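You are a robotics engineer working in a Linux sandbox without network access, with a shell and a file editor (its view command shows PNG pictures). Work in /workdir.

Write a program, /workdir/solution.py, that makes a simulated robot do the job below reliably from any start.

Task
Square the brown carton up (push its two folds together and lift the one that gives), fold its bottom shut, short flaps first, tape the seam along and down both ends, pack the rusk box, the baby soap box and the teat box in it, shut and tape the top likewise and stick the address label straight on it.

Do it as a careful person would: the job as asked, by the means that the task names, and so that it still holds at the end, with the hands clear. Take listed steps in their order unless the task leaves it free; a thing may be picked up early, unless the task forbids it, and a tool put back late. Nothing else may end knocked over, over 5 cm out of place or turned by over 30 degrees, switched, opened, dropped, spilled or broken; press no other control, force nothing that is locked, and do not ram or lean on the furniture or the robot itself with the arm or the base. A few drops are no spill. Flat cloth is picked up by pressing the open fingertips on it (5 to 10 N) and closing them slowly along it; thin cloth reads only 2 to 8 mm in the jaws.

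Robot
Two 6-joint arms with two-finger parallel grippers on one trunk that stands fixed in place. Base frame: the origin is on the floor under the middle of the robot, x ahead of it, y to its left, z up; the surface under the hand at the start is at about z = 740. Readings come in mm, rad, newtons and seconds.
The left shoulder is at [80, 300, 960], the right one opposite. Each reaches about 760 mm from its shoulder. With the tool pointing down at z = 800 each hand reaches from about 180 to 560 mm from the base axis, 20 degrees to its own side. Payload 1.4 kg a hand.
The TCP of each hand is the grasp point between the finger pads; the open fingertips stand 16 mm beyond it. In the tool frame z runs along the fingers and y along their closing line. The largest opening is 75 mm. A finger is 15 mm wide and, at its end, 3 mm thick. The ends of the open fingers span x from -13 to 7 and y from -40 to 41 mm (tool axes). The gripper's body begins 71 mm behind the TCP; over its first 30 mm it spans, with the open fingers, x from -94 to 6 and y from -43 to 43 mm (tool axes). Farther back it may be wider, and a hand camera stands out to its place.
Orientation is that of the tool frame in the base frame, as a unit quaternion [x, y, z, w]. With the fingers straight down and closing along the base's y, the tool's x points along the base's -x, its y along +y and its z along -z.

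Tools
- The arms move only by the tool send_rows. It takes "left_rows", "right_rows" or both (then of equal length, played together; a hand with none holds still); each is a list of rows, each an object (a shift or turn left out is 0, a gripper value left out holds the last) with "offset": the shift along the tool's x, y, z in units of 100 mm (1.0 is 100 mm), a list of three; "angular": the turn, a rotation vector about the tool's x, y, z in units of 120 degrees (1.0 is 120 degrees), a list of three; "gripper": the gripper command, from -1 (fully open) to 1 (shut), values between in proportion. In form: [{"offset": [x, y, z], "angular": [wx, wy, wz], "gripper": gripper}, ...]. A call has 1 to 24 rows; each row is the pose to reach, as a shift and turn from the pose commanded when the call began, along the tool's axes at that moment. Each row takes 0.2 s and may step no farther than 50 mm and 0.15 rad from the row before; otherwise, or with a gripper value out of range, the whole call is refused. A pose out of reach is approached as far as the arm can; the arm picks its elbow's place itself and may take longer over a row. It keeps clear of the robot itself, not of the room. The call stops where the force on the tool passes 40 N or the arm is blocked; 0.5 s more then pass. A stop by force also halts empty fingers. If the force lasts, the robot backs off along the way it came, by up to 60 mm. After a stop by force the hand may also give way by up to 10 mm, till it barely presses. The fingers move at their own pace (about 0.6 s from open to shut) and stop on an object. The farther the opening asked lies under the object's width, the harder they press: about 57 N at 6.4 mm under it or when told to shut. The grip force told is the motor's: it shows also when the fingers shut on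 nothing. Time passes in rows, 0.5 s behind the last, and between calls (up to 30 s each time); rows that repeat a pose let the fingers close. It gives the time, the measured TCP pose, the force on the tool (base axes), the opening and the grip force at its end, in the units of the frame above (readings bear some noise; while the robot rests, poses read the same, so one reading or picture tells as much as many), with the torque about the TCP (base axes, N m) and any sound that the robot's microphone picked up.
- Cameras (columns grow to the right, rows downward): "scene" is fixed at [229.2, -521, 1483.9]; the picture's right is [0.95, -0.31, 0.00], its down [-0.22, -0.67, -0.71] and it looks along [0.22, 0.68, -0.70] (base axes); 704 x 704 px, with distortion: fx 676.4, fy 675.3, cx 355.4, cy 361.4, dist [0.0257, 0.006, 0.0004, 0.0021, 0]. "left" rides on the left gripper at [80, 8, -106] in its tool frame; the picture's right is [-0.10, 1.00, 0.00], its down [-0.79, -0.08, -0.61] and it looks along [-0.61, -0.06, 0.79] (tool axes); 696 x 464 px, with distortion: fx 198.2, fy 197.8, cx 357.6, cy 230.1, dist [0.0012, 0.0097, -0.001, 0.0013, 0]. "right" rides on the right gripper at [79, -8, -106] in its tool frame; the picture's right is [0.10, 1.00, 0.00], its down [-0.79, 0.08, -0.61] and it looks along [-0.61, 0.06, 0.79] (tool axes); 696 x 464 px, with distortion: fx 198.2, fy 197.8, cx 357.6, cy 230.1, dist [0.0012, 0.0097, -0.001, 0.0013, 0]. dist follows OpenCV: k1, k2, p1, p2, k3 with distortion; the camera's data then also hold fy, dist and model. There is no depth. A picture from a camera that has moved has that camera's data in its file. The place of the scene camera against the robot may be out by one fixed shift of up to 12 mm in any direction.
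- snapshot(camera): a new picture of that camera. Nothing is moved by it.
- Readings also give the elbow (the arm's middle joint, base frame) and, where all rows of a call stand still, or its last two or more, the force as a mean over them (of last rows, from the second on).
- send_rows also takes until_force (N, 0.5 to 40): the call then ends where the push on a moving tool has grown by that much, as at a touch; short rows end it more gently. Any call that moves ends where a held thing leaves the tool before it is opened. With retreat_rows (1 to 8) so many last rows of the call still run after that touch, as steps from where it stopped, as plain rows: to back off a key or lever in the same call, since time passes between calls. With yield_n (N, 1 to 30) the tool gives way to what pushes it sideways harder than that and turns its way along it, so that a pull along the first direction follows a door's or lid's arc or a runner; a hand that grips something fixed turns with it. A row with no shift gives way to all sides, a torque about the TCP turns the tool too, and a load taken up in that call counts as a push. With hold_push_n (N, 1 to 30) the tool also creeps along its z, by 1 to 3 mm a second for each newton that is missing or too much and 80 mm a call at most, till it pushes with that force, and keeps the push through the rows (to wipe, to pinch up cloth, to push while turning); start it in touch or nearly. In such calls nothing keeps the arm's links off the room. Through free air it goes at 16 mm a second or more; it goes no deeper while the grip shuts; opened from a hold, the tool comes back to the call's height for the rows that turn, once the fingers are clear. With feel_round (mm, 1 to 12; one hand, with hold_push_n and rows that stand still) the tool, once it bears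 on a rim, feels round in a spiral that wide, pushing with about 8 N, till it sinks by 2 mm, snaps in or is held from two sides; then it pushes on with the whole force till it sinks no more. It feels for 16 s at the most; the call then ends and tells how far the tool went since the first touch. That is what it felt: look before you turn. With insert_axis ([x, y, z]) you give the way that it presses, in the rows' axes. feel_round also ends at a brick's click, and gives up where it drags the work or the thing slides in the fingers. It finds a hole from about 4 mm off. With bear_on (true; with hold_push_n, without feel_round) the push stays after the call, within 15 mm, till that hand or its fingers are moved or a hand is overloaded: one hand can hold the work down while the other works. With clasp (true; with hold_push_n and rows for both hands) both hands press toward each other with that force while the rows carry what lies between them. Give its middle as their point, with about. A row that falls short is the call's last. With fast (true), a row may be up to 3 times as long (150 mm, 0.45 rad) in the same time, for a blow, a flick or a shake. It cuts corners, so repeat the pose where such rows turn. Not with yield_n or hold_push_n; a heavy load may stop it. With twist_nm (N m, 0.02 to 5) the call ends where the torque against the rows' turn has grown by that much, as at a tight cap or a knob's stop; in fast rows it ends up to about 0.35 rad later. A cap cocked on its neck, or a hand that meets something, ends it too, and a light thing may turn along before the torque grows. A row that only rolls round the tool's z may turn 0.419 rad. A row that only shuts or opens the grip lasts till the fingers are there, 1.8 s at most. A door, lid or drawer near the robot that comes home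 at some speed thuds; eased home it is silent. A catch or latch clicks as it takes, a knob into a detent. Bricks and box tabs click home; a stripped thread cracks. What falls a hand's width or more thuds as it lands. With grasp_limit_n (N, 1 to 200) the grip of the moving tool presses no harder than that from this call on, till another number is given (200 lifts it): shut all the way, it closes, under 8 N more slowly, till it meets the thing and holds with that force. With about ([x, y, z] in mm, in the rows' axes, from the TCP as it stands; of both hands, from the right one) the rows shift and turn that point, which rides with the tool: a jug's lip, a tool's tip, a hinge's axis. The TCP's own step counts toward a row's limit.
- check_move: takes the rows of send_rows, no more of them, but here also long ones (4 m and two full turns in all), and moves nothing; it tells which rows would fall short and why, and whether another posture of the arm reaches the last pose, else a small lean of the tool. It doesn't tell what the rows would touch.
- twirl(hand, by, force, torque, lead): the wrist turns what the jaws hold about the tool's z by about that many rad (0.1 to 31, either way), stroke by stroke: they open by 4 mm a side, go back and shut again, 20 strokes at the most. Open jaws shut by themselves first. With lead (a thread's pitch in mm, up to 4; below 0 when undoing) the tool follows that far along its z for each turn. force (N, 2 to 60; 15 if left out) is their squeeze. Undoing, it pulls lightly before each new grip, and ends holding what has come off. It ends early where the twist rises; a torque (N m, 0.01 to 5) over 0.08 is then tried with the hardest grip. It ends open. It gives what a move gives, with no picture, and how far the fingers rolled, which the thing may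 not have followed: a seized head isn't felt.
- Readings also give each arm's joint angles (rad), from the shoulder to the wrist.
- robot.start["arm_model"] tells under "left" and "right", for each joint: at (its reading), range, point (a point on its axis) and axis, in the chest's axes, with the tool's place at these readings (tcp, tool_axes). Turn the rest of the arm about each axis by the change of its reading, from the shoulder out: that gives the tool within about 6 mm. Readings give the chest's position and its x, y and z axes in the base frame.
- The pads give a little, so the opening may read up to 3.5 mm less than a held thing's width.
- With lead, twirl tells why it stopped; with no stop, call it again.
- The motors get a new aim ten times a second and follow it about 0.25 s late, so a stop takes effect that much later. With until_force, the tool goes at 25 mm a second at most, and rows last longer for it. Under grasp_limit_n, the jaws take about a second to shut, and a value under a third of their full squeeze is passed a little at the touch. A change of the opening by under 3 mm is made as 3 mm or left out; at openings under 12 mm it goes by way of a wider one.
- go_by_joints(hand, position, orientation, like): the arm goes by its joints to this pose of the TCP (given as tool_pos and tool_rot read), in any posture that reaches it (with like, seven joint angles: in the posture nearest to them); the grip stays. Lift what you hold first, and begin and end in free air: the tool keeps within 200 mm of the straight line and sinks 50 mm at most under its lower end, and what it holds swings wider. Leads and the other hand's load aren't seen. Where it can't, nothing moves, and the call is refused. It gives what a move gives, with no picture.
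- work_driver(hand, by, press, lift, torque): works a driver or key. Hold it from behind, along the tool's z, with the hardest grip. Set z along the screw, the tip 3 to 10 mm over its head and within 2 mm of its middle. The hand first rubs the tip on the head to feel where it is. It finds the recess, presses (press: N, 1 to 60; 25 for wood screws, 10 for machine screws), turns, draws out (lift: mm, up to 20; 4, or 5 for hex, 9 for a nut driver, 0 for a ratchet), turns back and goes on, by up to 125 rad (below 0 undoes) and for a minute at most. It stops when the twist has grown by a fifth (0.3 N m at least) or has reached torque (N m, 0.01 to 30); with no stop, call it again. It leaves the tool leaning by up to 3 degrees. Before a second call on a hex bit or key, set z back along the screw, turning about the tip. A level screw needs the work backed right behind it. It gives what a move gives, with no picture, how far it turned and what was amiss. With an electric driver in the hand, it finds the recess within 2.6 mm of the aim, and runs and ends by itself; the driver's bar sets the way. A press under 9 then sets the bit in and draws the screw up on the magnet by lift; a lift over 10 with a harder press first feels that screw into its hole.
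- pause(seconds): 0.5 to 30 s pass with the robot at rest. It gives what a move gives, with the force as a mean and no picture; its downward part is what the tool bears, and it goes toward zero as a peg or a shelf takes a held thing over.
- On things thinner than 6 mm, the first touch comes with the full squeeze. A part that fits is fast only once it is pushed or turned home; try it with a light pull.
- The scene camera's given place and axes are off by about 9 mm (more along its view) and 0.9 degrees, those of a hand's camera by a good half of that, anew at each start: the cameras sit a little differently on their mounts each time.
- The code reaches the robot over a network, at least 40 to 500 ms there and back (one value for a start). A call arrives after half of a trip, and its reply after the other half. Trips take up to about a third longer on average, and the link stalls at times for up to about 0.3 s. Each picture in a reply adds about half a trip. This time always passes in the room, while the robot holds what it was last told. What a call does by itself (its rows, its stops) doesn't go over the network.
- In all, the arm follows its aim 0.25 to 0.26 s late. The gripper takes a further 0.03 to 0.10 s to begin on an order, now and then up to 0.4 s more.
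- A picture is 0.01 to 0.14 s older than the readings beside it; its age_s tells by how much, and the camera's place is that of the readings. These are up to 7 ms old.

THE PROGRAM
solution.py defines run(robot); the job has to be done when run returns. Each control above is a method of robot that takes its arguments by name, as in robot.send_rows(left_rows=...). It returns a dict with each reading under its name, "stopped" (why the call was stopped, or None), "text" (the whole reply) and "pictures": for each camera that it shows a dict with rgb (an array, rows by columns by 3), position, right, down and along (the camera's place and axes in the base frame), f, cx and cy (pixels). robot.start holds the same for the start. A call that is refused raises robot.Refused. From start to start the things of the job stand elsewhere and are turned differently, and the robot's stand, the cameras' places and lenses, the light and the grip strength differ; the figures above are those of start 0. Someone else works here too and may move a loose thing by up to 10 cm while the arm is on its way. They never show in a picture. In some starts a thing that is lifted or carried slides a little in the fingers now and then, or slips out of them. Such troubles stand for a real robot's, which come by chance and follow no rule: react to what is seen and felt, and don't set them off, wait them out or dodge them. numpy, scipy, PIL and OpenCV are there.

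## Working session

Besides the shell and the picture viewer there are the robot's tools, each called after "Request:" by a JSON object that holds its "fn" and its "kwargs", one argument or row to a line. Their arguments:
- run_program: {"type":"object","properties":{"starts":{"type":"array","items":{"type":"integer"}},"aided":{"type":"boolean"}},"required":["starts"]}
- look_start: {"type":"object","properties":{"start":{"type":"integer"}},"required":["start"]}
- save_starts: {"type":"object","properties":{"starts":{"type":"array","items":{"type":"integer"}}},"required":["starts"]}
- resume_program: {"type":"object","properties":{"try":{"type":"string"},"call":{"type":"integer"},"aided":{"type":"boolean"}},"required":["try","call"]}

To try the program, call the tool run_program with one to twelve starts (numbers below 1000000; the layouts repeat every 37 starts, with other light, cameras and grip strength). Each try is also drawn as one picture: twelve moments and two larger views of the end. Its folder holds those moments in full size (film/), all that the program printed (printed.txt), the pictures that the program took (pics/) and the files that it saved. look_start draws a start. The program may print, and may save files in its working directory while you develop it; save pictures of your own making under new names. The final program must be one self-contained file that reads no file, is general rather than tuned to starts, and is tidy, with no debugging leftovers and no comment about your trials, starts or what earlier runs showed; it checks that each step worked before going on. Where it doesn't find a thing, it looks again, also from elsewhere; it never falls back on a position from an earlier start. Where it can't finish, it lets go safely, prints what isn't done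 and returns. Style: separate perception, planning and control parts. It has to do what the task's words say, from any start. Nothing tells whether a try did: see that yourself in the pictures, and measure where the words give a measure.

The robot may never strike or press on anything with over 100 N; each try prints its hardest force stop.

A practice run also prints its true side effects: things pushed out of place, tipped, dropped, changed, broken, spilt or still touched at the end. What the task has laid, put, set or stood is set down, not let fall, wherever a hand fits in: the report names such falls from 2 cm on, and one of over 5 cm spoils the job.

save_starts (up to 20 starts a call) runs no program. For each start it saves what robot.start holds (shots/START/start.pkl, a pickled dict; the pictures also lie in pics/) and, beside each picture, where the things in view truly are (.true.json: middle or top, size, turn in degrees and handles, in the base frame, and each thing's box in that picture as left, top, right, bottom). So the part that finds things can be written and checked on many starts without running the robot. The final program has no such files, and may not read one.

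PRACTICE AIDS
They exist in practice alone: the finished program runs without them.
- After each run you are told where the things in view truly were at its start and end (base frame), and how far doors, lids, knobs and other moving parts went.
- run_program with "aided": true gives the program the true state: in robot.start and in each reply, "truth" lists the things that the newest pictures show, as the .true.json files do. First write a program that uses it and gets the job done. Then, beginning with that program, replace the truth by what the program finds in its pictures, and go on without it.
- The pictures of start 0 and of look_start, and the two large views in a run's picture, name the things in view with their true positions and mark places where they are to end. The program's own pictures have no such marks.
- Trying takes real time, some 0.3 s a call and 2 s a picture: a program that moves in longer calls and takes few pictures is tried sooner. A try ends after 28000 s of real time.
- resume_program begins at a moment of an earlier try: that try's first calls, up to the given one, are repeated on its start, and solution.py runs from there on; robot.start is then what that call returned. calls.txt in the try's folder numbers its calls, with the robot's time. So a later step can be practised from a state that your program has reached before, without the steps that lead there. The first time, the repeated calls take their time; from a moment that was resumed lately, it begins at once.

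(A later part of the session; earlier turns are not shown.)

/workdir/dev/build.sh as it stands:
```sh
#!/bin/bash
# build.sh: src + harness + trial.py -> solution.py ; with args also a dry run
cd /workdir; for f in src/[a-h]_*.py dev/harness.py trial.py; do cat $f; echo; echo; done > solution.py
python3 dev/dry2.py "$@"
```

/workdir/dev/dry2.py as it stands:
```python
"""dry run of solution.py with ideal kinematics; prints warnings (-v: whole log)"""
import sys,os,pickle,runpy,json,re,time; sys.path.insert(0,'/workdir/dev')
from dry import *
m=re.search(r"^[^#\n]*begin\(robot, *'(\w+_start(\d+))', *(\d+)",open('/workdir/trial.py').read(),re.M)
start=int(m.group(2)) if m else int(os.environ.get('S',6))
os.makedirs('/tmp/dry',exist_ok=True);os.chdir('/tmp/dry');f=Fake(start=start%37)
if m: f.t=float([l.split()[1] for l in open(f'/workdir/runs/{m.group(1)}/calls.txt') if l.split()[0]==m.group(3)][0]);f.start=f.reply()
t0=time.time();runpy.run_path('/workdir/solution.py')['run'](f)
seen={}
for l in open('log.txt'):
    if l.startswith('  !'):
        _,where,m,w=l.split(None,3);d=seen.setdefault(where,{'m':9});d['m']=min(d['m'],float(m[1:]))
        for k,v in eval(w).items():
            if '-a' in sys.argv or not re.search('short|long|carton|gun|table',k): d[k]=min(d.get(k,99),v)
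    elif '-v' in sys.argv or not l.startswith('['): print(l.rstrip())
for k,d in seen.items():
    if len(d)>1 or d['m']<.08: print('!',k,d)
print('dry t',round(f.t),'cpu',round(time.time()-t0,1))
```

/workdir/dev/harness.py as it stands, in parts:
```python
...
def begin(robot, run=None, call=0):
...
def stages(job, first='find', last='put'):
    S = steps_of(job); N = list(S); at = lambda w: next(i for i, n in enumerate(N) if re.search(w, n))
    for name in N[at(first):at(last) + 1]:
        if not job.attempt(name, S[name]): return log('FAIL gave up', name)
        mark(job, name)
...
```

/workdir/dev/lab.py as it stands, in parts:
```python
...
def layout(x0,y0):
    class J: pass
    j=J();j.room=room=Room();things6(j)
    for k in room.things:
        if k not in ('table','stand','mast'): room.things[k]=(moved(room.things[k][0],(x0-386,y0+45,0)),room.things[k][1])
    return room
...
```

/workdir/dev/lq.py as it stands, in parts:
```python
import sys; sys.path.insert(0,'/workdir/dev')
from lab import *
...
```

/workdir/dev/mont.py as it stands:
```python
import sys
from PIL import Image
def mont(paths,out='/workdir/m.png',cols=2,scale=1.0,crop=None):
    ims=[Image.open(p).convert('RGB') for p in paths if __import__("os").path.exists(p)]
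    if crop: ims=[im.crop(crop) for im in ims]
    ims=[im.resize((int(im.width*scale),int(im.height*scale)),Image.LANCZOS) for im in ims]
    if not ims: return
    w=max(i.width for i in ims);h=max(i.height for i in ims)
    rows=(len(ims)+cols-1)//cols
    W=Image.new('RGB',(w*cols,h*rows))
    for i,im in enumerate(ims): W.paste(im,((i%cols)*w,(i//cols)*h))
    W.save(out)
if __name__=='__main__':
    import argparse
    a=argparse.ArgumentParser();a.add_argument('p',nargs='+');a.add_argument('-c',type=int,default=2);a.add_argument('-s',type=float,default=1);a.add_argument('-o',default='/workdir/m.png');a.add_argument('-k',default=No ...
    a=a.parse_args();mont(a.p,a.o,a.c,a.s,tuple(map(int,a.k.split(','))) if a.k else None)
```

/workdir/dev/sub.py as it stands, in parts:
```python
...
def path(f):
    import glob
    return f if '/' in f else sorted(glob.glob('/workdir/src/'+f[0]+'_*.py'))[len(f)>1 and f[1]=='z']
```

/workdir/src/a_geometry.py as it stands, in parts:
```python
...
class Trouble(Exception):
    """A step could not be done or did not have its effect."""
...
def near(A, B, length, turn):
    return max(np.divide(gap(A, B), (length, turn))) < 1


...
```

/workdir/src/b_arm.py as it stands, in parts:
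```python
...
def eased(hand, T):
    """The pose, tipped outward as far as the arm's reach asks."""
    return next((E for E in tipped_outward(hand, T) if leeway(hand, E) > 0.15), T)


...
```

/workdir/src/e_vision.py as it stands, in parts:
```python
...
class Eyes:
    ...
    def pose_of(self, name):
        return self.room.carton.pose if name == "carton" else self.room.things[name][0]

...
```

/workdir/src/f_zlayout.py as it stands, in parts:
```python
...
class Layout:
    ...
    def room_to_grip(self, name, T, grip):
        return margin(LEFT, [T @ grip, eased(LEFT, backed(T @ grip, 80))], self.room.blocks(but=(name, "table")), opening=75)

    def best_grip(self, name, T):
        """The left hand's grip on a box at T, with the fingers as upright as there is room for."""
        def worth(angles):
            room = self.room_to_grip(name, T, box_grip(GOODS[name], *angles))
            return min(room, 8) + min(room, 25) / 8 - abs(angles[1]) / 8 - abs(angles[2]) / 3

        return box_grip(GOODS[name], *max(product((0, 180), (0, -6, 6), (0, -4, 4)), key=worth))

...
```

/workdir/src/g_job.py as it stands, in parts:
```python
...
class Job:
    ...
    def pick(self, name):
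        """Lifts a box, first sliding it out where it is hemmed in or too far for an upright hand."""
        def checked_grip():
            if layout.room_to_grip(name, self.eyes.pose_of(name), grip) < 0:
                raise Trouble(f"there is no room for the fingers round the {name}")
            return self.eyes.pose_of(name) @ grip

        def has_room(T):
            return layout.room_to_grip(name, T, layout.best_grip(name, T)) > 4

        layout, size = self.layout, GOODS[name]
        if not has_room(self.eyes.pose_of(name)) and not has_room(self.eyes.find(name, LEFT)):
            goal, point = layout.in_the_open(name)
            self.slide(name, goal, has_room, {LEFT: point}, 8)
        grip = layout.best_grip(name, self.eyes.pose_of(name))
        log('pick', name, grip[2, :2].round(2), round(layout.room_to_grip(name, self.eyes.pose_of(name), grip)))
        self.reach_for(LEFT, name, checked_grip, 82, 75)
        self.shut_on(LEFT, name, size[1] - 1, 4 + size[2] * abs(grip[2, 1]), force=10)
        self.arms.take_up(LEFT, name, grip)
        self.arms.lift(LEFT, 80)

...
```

```bash
cd /workdir; python3 dev/mont.py $(ls runs/113_start407033/pics/*.png | tail -6) -c 3 -s 0.62
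```

```text
(no output)
```

View /workdir/m.png

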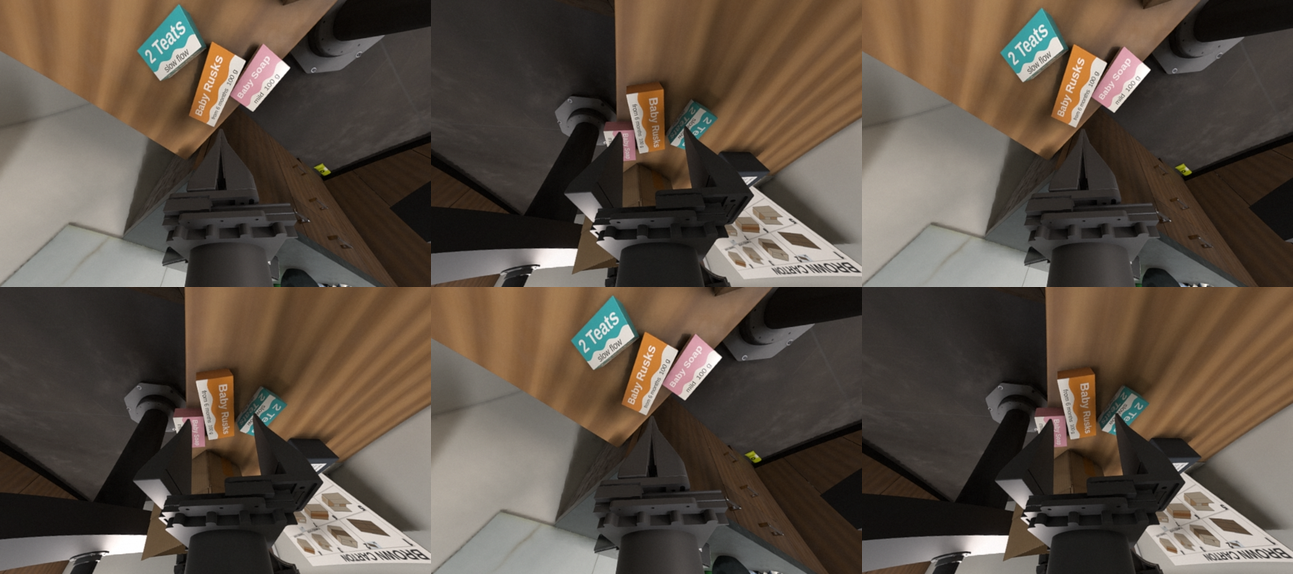

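```bash
cd /workdir; grep -n "def hand_balls" -A14 src/c_room.py; grep -n "def best_place" -A24 src/f_zlayout.py; grep -n "def on_table" -A8 src/f_zlayout.py; python3 dev/mont.py runs/113_start407033/film/*.png -c 6 -s 0.33;  dev/build.sh >/dev/null 2>&1; sed -n '296,328p' runs/113_start407033/calls.txt | awk '{printf "%s:%s:%s ", $1,$2,substr($4,1,4)}'
```

```text
22:def best_place(handiest, margins, enough=12, turns=range(-45, 46, 5)):
23-    rough = best_on_grid(handiest, margins, enough, range(-150, 151, 15), turns)
24-    layout_note(best_on_grid(rough, margins, enough, range(-12, 13, 4), (0,)), margins)
25-    return best_on_grid(rough, margins, enough, range(-12, 13, 4), (0,))
26-
27-
28-def best_touch(hand, touches, way, blocks, enough=np.inf):
29-    """Of the ways to touch the carton, the first that leaves the arm enough room, or most, while the carton goes this way."""
30-    return max(touches, key=lambda T: min(margin(hand, [C @ T for C in way], blocks, opening=0), enough))
31-
32-
33-def bulk(C):
34-    """The space that the standing carton takes."""
35-    return block(raised(shadow(C), 125), (2 * END, 2 * (HALF_WIDTH + CARD), 250))
36-
37-
38-def shut_block(C):
39-    return block(C, (2 * END, 2 * (HALF_WIDTH + CARD), 2 * TOP))
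40-
41-
42-def opening_space(F):
43-    """The space that the flat carton needs to be opened."""
44-    return block(F @ pose((0, -65, 80)), (2 * (HALF_HEIGHT + FLAP), 400, 160))
45-
46-
65:    def on_table(self, T, length, width):
66-        """How far a rectangle lies inside the table's front edge."""
67-        return app(inv(self.fixed["label"][0]) @ T, rectangle(0, length, width))[:, 0].min() - TABLE_EDGE
68-
69-    def can_open(self, F):
70-        return distance(opening_space(F), {"stand": self.fixed["stand"]}) > 12 and abs(heading(F[:3, 0])) < 25
71-
72-    def opening_margins(self, F):
73-        C = lying_pose(F, 90)
296:566.7:send 297:567.9:send 298:569.7:send 299:570.8:send 300:574.4:send 301:574.4:snap 302:580.4:send 303:580.4:snap 304:581.6:send 305:585.2:send 306:585.3:snap 307:586.7:send 308:587.9:send 309:588.9:send 310:589.6:send 311:590.6:send 312:591.6:send 313:593.4:send 314:595.2:send 315:596.9:send 316:598.4:send 317:599.7:send 318:600.9:send 319:603.1:send 320:605.8:send 321:605.9:snap 322:609.0:send 323:609.1:snap 324:613.5:send 325:615.7:send 326:619.9:send 327:622.3:send 328:624.5:send 
```

View /workdir/m.png

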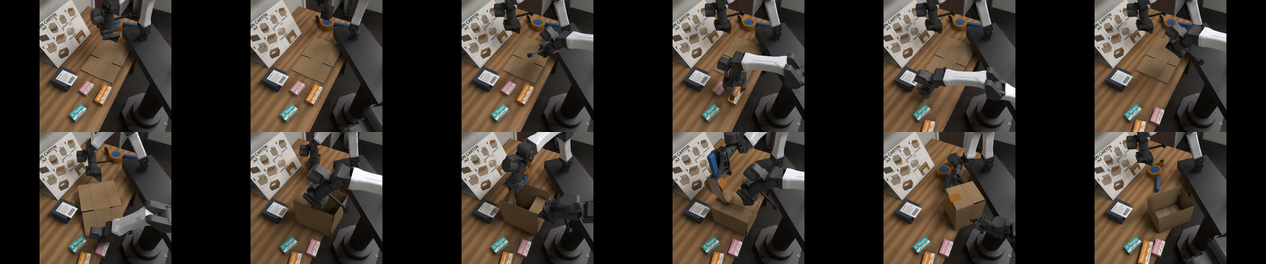

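Request:
{"fn": "run_program", "kwargs": {
  "starts": [407033],
  "aided": true
}}

```text
start 407033: the program ran to its end; ended at 708 s after 376 calls; force stops 0; side effects: none; picture: runs/114_start407033/film.png
truly, at the start (base frame, mm): brown carton middle [383.0, -234.0, 742.0], turned -135.0 degrees; rusk box middle [457.0, -4.0, 760.0], turned -136.0 degrees; brown carton inside top [351.0, -203.0, 818.0], turned -135.0 degrees; baby soap box middle [542.0, -82.0, 756.0], turned -143.0 degrees; teat box middle [628.0, 58.0, 760.0], turned -152.0 degrees; address label middle [643.0, -163.0, 815.0], turned -135.0 degrees; brown carton back wall middle [277.0, -340.0, 751.0], turned to 178.0 degrees (shut 90.0, open 0.0); brown carton back bottom flap middle [214.0, -277.0, 751.0], turned to 0.0 degrees (shut 90.0, open 0.0); brown carton front bottom flap middle [320.0, -171.0, 742.0], turned to 0.0 degrees (shut 90.0, open 0.0); brown carton left bottom flap middle [347.0, -149.0, 748.0], turned to 0.0 degrees (shut 90.0, open 0.0); brown carton left wall middle [407.0, -209.0, 748.0], turned to 2.0 degrees (shut 90.0, open 0.0); brown carton back top flap middle [339.0, -403.0, 751.0], turned to 0.0 degrees (shut 90.0, open 0.0); brown carton front top flap middle [445.0, -297.0, 742.0], turned to 0.0 degrees (shut 90.0, open 0.0); brown carton left top flap middle [467.0, -269.0, 748.0], turned to 0.0 degrees (shut 90.0, open 0.0); label feeder middle [662.0, -181.0, 777.0], turned -135.0 degrees; carton leaflet middle [598.0, -517.0, 873.0], turned -139.0 degrees
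truly, at the end (base frame, mm): brown carton middle [378.0, -135.0, 792.0], turned -174.0 degrees; rusk box middle [575.0, 126.0, 760.0], turned -121.0 degrees; baby soap box middle [502.0, 121.0, 756.0], turned -128.0 degrees; teat box middle [631.0, 60.0, 760.0], turned -154.0 degrees; address label middle [643.0, -163.0, 815.0], turned -135.0 degrees; blue tape gun middle [325.0, -418.0, 769.0], turned -104.0 degrees; brown carton front top flap middle [378.0, -134.0, 881.0], turned to 1.0 degrees (shut 90.0, open 0.0); carton leaflet middle [598.0, -517.0, 873.0], turned -139.0 degrees; brown carton back top flap middle [356.0, 17.0, 881.0], turned to 0.4 degrees (shut 90.0, open 0.0); brown carton right top flap middle [256.0, -70.0, 877.0], turned to 0.1 degrees (shut 90.0, open 0.0); brown carton front bottom flap middle [374.0, -97.0, 742.0], turned to 90.2 degrees (shut 90.0, open 0.0); brown carton left top flap middle [478.0, -47.0, 877.0], turned to 0.1 degrees (shut 90.0, open 0.0); brown carton back wall middle [356.0, 18.0, 792.0], turned to 92.6 degrees (shut 90.0, open 0.0); brown carton right wall middle [256.0, -70.0, 792.0], turned to 87.4 degrees (shut 90.0, open 0.0); brown carton left wall middle [478.0, -47.0, 792.0], turned to 87.4 degrees (shut 90.0, open 0.0); brown carton right bottom flap middle [294.0, -64.0, 746.0], turned to 89.9 degrees (shut 90.0, open 0.0)
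truly, parts that move: brown carton back wall turns from 90 (shut) to 0 (open) degrees: 178 at the start, 45 to 178 on the way, 92.6 at the end; brown carton back bottom flap turns from 90 (shut) to 0 (open) degrees: 0 at the start, -1.4 to 90.3 on the way, 90.2 at the end; brown carton front bottom flap turns from 90 (shut) to 0 (open) degrees: 0 at the start, -0.9 to 90.3 on the way, 90.2 at the end; brown carton left bottom flap turns from 90 (shut) to 0 (open) degrees: 0 at the start, -9.5 to 158.6 on the way, 89.9 at the end; brown carton left wall turns from 90 (shut) to 0 (open) degrees: 2 at the start, 2 to 135 on the way, 87.4 at the end; brown carton back top flap turns from 90 (shut) to 0 (open) degrees: 0 at the start, -0.9 to 7.2 on the way, 0.4 at the end; brown carton front top flap turns from 90 (shut) to 0 (open) degrees: 0 at the start, -3.7 to 3 on the way, 1 at the end; brown carton left top flap turns from 90 (shut) to 0 (open) degrees: 0 at the start, 0 to 0.1 on the way, 0.1 at the end
Trying to tape the bottom: stopped in row 2 (right hand): the held thing left the tool; the commanded pose is now the measured one
Trying to pack the rusk box: there is no room for the fingers round the rusk box
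Trying to pack the rusk box: there is no room for the fingers round the rusk box
Trying to pack the rusk box: there is no room for the fingers round the rusk box
Trying to pack the rusk box: there is no room for the fingers round the rusk box
```

```bash
cd /workdir; sed -n '1,/== make room/p' runs/114_start407033/log.txt | cut -c1-110; echo ...; sed -n '/== turn the carton over/,$p' runs/114_start407033/log.txt | cut -c1-110; grep -n "def hand_balls" -A14 src/*.py | cut -d- -f3- | cut -c1-150; sed -n 1,21p src/f_zlayout.py; sed -n 47,64p src/f_zlayout.py
```

```text
@16 survey r rusk [0,0,46,57,15,12] [0,0,0]-1 
@16 survey r baby [0,0,54,46,0,0] [-3,1,0]0 
@16 survey r teat [0,15,44,0,0,0] [-3,0,0]-1 
@16 survey r labe [27,13,62,54,21,8] [-5,5,0]-0 
@16 survey r gun [0,0,0,0,40,47] [-10,6,0]-2 
@16 survey r cart [12,13,0,34,40,12] [0,2,0]~3 
place open [430,-75] 175 [18,19,57,45]
place pack [375,-57] 185 [12,78]
place turn [435,-60] 138 [18,34,28,47,18,52,25]
place stan [420,-60] 138 [45,15,68,15,12]
place clos [420,-117] 123 [41,14,14,15,24,56]
place gun_ [340,-425] 70 [176,22,62]
place home [109,-584] 147 [50,72]
== find the things: call 40 t 99
pick rusk box [0. 0.] 27
@44 pick l rusk [55,55] [-5,-1,0]-1 
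@47 glance pick l rusk [53,51] [3,0] [-5,-1,0]-1
place marg [615,170] 238 [114,24,17,15]
lowered 0 8.8
@59 set_down l rusk [47,47] [-5,-4,0]-1 
@61 pick l baby [53,53] [-2,1,0]1 
place marg [480,-36] 218 [263,52,94,199,20]
higher left 2.4
[146] slid Le[18,-19,15]F[-2,4,-3] lw=2 [383,-234,742] y-135 t0
@68 slide l baby [55,57] [0,0,0]-0 
pick baby soap box [0. 0.] 28
@71 pick l baby [48,49] [-9,-3,0]-1 
@74 glance pick l baby [41,41] [1,0] [-9,-3,0]-1
place marg [502,117] 231 [17,12,25,28]
lowered 0 0.5
@86 set_down l baby [57,57] [-1,1,0]-0 
@88 make_room l cart [29,29,15,19,10,2,9,13,21,16] [-2,0,0]~1 [88,0,0,0,0]
higher left -1.2
higher right -3.0
[207] slid Le[20,-25,17]F[-2,5,-4] Re[13,-13,11]F[0,4,-7] lw=2 [439,-83,742] y-98 t0
@102 slide l cart [36,36,23,14,3,9] [-1,1,0]~2 [88,0,0,0,0]
open [32,22,61,48]
== make room: call 102 t 216
...
== turn the carton over: call 330 t 622
@332 pick l rusk [35,35] [0,1,0]-0 
place marg [570,124] 239 [86,-1,9,42,-1]
higher left 2.9
[634] slid Le[24,-1,13]F[-5,1,0] Re[1,0,-4]F[1,0,7] fb=90 lb=90 lw=87 rb=90 d[2,-1,0] 0.1deg t90
@339 slide l rusk [44,45] [-1,1,0]-0 
pick rusk box [-0.1  0.1] 6
@342 pick l rusk [53,52] [-8,-4,0]-1 
TROUBLE @342 there is no room for the fingers round the rusk box pack:2176 pick:2159 reach_for:1682 approach:1
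@349 pick l rusk [41,42] [-1,0,0]-0 
pick rusk box [-0.1  0.1] 6
@352 pick l rusk [49,49] [-11,-5,0]-1 
TROUBLE @352 there is no room for the fingers round the rusk box pack:2176 pick:2159 reach_for:1682 approach:1
@359 pick l rusk [44,44] [-2,0,0]-0 
pick rusk box [-0.1  0.1] 5
@362 pick l rusk [51,51] [-11,-5,0]-1 
TROUBLE @362 there is no room for the fingers round the rusk box pack:2176 pick:2159 reach_for:1682 approach:1
@369 pick l rusk [43,42] [-2,0,0]-0 
pick rusk box [-0.1  0.1] 5
@372 pick l rusk [53,53] [-11,-4,0]-1 
TROUBLE @372 there is no room for the fingers round the rusk box pack:2176 pick:2159 reach_for:1682 approach:1
FAIL gave up pack the rusk box
src/b_arm.py:135:def hand_balls(opening):
    """The hand as rows of x, y, z and radius in the tool frame."""
    balls = []
    for z, thick, x0 in ((15, 1.5, -8), (5, 3.5, -13), (-10, 6.5, -20), (-25, 12, -33), (-40, 18, -52), (-55, 24, -78)):
        for x in np.linspace(x0, 7, 2 if z > -20 else 4):
            balls += [(x, side * (opening / 2 + y), z, 0) for side in (-1, 1) for y in (0, thick)]
    balls += [(x, y, z, 0) for z in (-71, -101) for x in np.linspace(-94, 6, 5) for y in np.linspace(-50, 50, 5)]
    balls += [(-44, 0, z, 35) for z in (-120, -145, -170)] + [(x, 0, x / 6 - 125, 6) for x in (10, 35, 60)]
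    return np.array(balls + [(84, 0, -112, 20)], float)


def arm_balls(hand, q, tool_balls):
    """Centres (rows of q x balls x 3) and radii of the balls that cover a hand and its arm."""
    T, axes, points = chain(hand, np.atleast_2d(q))
    wrist_motor = points[:, None, 4] + 53 * SIDE[hand] * axes[:, None, 4]
# ---------------------------------------- planning: where the work is done

def best_on_grid(middle, margins, enough, shifts, turns):
    """The place round a middle one that leaves most room, up to enough; margins(place) yields distances to spare."""
    def cost(change):
        return np.linalg.norm(change * (1, 1, 1, 3, 3, 3)) / 30

    best, place = -np.inf, middle
    for change in sorted(np.array([(x, y, 0, 0, 0, turn) for x in shifts for y in shifts for turn in turns]), key=cost):
        least, T = enough, nudged(middle, change)
        if least - cost(change) <= best:
            break
        for spare in margins(T):
            least = min(least, spare)
            if least - cost(change) <= best:
                break
        else:
            best, place = least - cost(change), T
    return place


class Layout:
    """The places for the stages of the job, each as near to where the arms work best as this room allows."""

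    def __init__(self, room):
        self.room, self.gun_found = room, room.things["gun"][0]
        self.fixed = {name: b for name, b in room.things.items() if name not in (*GOODS, "gun", "table")}
        self.fixed["label"] = block(room.things["label"][0], (*SIZES["label"][:2], 20))
        self.flat = footing(room.carton)
        if not self.can_open(self.flat):
            self.flat = best_place(pose((400, -45, TABLE)), self.opening_margins, 16)
        self.packing = best_place(carton_pose((360, -42), 185, False), self.packing_margins)
        self.bottom = best_place(carton_pose((435, -45), 138, True), self.turning_margins)
        self.standing = best_place(self.bottom, self.standing_margins)
        self.top = best_place(carton_pose((465, -72), 138, False), self.closing_margins)
        self.reserved = {"standing": bulk(self.standing), "bottom": bulk(self.bottom), "packing": bulk(self.packing)}
        self.gun_rest = best_place(pose((400, -440, self.gun_found[2, 3]), rot(Z, -95)), self.gun_margins, 20)
        self.gun_home = best_place(self.gun_found, self.home_margins, 18)
```

```bash
cd /workdir; python3 - <<'E'
import sys; sys.path.insert(0,'/workdir/dev'); from sub import *
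sub('g','''            if layout.room_to_grip(name, self.eyes.pose_of(name), grip) < 0:
                raise Trouble(f"there is no room for the fingers round the {name}")
            return self.eyes.pose_of(name) @ grip
''','''            T = self.eyes.pose_of(name)
            if not near(T, place, 16, 0.1) and layout.room_to_grip(name, T, grip) < 0:
                raise Trouble(f"the {name} has been moved to where the fingers have no room")
            return eased(LEFT, T @ grip)
''')
sub('g','''layout.best_grip(name, T)) > 4
''','''layout.best_grip(name, T)) > (1 if self.is_retry else 4)
''')
sub('g','''        grip = layout.best_grip(name, self.eyes.pose_of(name))
''','''        place = self.eyes.pose_of(name)
        grip = layout.best_grip(name, place)
''')
E
grep -n "^def eased" -A22 src/b_arm.py | cut -d- -f2-; grep -n "^def leeway" -A8 src/b_arm.py | cut -d- -f2-
cat > trial.py <<'E'
def trial(robot):
    stages(begin(robot, '114_start407033', 330), 'pack the rusk')
E
dev/build.sh 2>&1 | tail -3
```

```text
83:def eased(hand, T):
    """The pose, tipped outward as far as the arm's reach asks."""
    return next((E for E in tipped_outward(hand, T) if leeway(hand, E) > 0.15), T)


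def jacobian(hand, q, point):
    """Metres that a point of the tool moves for each rad of each joint (6 x 3)."""
    _, axes, points = chain(hand, q)
    return np.cross(axes, np.asarray(point, float) - points) / 1000


def wind_up(hand, q, loads):
    """How far the joints' aims must lie beyond q for the tool to exert loads [(force, point)]."""
    return sum((jacobian(hand, q, p) @ np.asarray(f, float) for f, p in loads), np.zeros(6)) / JOINT_STIFFNESS


class Calibration:
    """How an arm truly differs from its readings: the joints' offsets, a shift of its base, a shift and turn of its camera."""

    SPREAD = np.array([0.5, 0.6, 0.8, 3.5, 2, 2, 2, 2, 2, 3.5, 3.5, 3.5, 0.35, 0.35, 0.35])

    def __init__(self, hand, errors=np.zeros(15)):
        self.hand, self.errors, self.offsets = hand, errors, np.radians(errors[:6])
66:def leeway(hand, T):
    """The least room (rad) that a joint has left in this pose; below 0 it is out of reach."""
    q = joints(hand, T)
    return min((q - JOINT_LOW).min(), (JOINT_HIGH - q).min())


def is_easy(hand, T):
    q = joints(hand, T)
    return ((EASY_LOW < q) & (q < EASY_HIGH)).all()
! lay_label:2265 {'m': 0.64, 'l:stand': 3}
! move_gun:2286 {'m': 0.52, 'r:stuck label': 4}
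dry t 1124 cpu 11.5
```

```bash
cd /workdir; python3 - <<'E'
import sys; sys.path.insert(0,'/workdir/dev'); from sub import *
sub('g','''            return eased(LEFT, T @ grip)
''','''            return T @ grip
''')
E
dev/build.sh 2>&1 | tail -1
```

```text
dry t 1124 cpu 11.9
```

Request:
{"fn": "resume_program", "kwargs": {
  "try": "114_start407033",
  "call": 330,
  "aided": true
}}

```text
start 407033: the program ran to its end; ended at 1098 s after 281 calls; force stops 0; side effects: none; picture: runs/115_start407033/film.png
truly, at the start (base frame, mm): brown carton middle [383.0, -234.0, 742.0], turned -135.0 degrees; rusk box middle [457.0, -4.0, 760.0], turned -136.0 degrees; brown carton inside top [351.0, -203.0, 818.0], turned -135.0 degrees; baby soap box middle [542.0, -82.0, 756.0], turned -143.0 degrees; teat box middle [628.0, 58.0, 760.0], turned -152.0 degrees; address label middle [643.0, -163.0, 815.0], turned -135.0 degrees; brown carton back wall middle [277.0, -340.0, 751.0], turned to 178.0 degrees (shut 90.0, open 0.0); brown carton back bottom flap middle [214.0, -277.0, 751.0], turned to 0.0 degrees (shut 90.0, open 0.0); brown carton front bottom flap middle [320.0, -171.0, 742.0], turned to 0.0 degrees (shut 90.0, open 0.0); brown carton left bottom flap middle [347.0, -149.0, 748.0], turned to 0.0 degrees (shut 90.0, open 0.0); brown carton left wall middle [407.0, -209.0, 748.0], turned to 2.0 degrees (shut 90.0, open 0.0); brown carton back top flap middle [339.0, -403.0, 751.0], turned to 0.0 degrees (shut 90.0, open 0.0); brown carton front top flap middle [445.0, -297.0, 742.0], turned to 0.0 degrees (shut 90.0, open 0.0); brown carton left top flap middle [467.0, -269.0, 748.0], turned to 0.0 degrees (shut 90.0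, open 0.0); label feeder middle [662.0, -181.0, 777.0], turned -135.0 degrees; carton leaflet middle [598.0, -517.0, 873.0], turned -139.0 degrees
truly, at the end (base frame, mm): brown carton middle [333.0, -269.0, 792.0], turned 127.0 degrees; address label middle [371.0, -243.0, 845.0], turned -144.0 degrees; brown carton left top flap middle [438.0, -281.0, 839.0], turned to 89.9 degrees (shut 90.0, open 0.0); brown carton front top flap middle [364.0, -246.0, 843.0], turned to 90.2 degrees (shut 90.0, open 0.0); brown carton left wall middle [461.0, -312.0, 792.0], turned to 88.9 degrees (shut 90.0, open 0.0); brown carton back top flap middle [424.0, -198.0, 843.0], turned to 90.2 degrees (shut 90.0, open 0.0); brown carton right top flap middle [350.0, -163.0, 839.0], turned to 89.9 degrees (shut 90.0, open 0.0); brown carton back wall middle [455.0, -175.0, 792.0], turned to 91.1 degrees (shut 90.0, open 0.0); carton leaflet middle [598.0, -517.0, 873.0], turned -139.0 degrees; brown carton right wall middle [327.0, -132.0, 792.0], turned to 88.9 degrees (shut 90.0, open 0.0); blue tape gun middle [110.0, -581.0, 769.0], turned -32.0 degrees; label feeder middle [662.0, -181.0, 777.0], turned -135.0 degrees
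truly, parts that move: brown carton back wall turns from 90 (shut) to 0 (open) degrees: 178 at the start, 45 to 178 on the way, 91.1 at the end; brown carton back bottom flap turns from 90 (shut) to 0 (open) degrees: 0 at the start, -1.4 to 90.3 on the way, 90 at the end; brown carton front bottom flap turns from 90 (shut) to 0 (open) degrees: 0 at the start, -0.9 to 90.3 on the way, 90 at the end; brown carton left bottom flap turns from 90 (shut) to 0 (open) degrees: 0 at the start, -9.5 to 158.6 on the way, 89.7 at the end; brown carton left wall turns from 90 (shut) to 0 (open) degrees: 2 at the start, 2 to 135 on the way, 88.9 at the end; brown carton back top flap turns from 90 (shut) to 0 (open) degrees: 0 at the start, -0.9 to 90.3 on the way, 90.2 at the end; brown carton front top flap turns from 90 (shut) to 0 (open) degrees: 0 at the start, -3.7 to 90.3 on the way, 90.2 at the end; brown carton left top flap turns from 90 (shut) to 0 (open) degrees: 0 at the start, 0 to 92.8 on the way, 89.9 at the end
```

```bash
cd /workdir; sed -n '1,/== pack the teat/p' runs/115_start407033/log.txt | cut -c1-100; grep "==\|TROUBLE\|FAIL" runs/115_start407033/log.txt | tail -6
```

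```text
@332 pick l rusk [36,34] [0,2,0]-0 
place marg [570,125] 239 [86,-1,10,43,-2]
higher left 2.8
[634] slid Le[24,-1,14]F[-5,1,-1] Re[1,0,-4]F[1,0,7] bb=90 fb=90 lb=90 lw=87 d[2,-1,0] 0.1deg t90
@339 slide l rusk [41,43] [0,0,0]-0 
pick rusk box [-0.1  0.1] 7
@342 pick l rusk [52,50] [-10,-5,0]-1 
@345 glance pick l rusk [52,53] [0,0] [-10,-5,0]-1
@349 stow l cart [23,7,4,21,18,12] [3,1,0]~2 [-2,1,0,-1,0]
@352 glance stow l cart [31,16,9,9,12,8] [-1,-2] [3,1,0]~2
lowered 0 0.7
[669] down Le[0,4,1]F[0,-2,-2] Re[1,0,-4]F[1,0,7] bb=90 fb=90 lb=90 lw=87 rb=90 d[-3,-1,0] 0.6deg t9
@361 pack l rusk [40,39] [0,-1,0]-1 
== pack the rusk box: call 361 t 674
pick baby soap box [-0.1  0. ] 20
@363 pick l baby [54,54] [0,1,0]-1 
@366 glance pick l baby [47,46] [-1,-2] [0,1,0]-1
@370 stow l cart [27,4,9,10,6,6] [1,2,0]~2 [-3,1,0,-2,1]
@373 glance stow l cart [33,9,14,12,23,7] [0,0] [1,2,0]~2
lowered 0 2.1
[703] down Re[1,0,-4]F[1,0,6] bb=90 fb=90 lb=90 lw=87 rb=90 d[-1,-2,0] 0.8deg t90
@384 pack l baby [47,48] [-2,-1,2]-0 
== pack the baby soap box: call 384 t 708
@386 pick l teat [53,54] [-1,-1,0]-0 
place marg [525,115] 206 [23,46,104,279,25]
higher left 2.7
[724] slid Le[17,-12,12]F[-3,5,-1] Re[1,0,-4]F[1,0,6] bb=90 fb=90 lb=90 lw=87 d[3,1,0] -0.2deg t90
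@393 slide l teat [57,59] [2,3,0]-1 
pick teat box [0. 0.] 25
@395 pick l teat [56,57] [-3,-2,0]-1 
@398 glance pick l teat [54,53] [3,-1] [-3,-2,0]-1
@402 stow l cart [24,6,8,12,4,6] [2,2,0]~2 [-2,1,0,-4,0]
@405 glance stow l cart [38,10,20,9,18,7] [0,-1] [2,2,0]~1
lowered 0 1.8
[753] down Re[1,0,-4]F[1,0,6] bb=90 fb=90 lb=90 lw=87 rb=90 d[-2,-2,0] -0.1deg t90
@413 pack l teat [36,37] [1,-1,0]-1 
== pack the teat box: call 413 t 757
== pack the teat box: call 413 t 757
== fold the top: call 477 t 866
== tape the top: call 544 t 986
== take the label: call 567 t 1028
== stick the label on: call 591 t 1066
== put the tape gun back: call 611 t 1098
```

```bash
cd /workdir; echo 'def trial(robot): stages(begin(robot))' > trial.py; python3 dev/final.py; cp solution.py dev/final_v3.py; diff dev/final_v2.py solution.py
```

```text
unused: []
2277 lines; longest 141
2108,2110c2108,2111
<             if layout.room_to_grip(name, self.eyes.pose_of(name), grip) < 0:
<                 raise Trouble(f"there is no room for the fingers round the {name}")
<             return self.eyes.pose_of(name) @ grip
---
>             T = self.eyes.pose_of(name)
>             if not near(T, place, 16, 0.1) and layout.room_to_grip(name, T, grip) < 0:
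>                 raise Trouble(f"the {name} has been moved to where the fingers have no room")
>             return T @ grip
2113c2114
<             return layout.room_to_grip(name, T, layout.best_grip(name, T)) > 4
---
>             return layout.room_to_grip(name, T, layout.best_grip(name, T)) > (1 if self.is_retry else 4)
2119c2120,2121
<         grip = layout.best_grip(name, self.eyes.pose_of(name))
---
>         place = self.eyes.pose_of(name)
>         grip = layout.best_grip(name, place)
```

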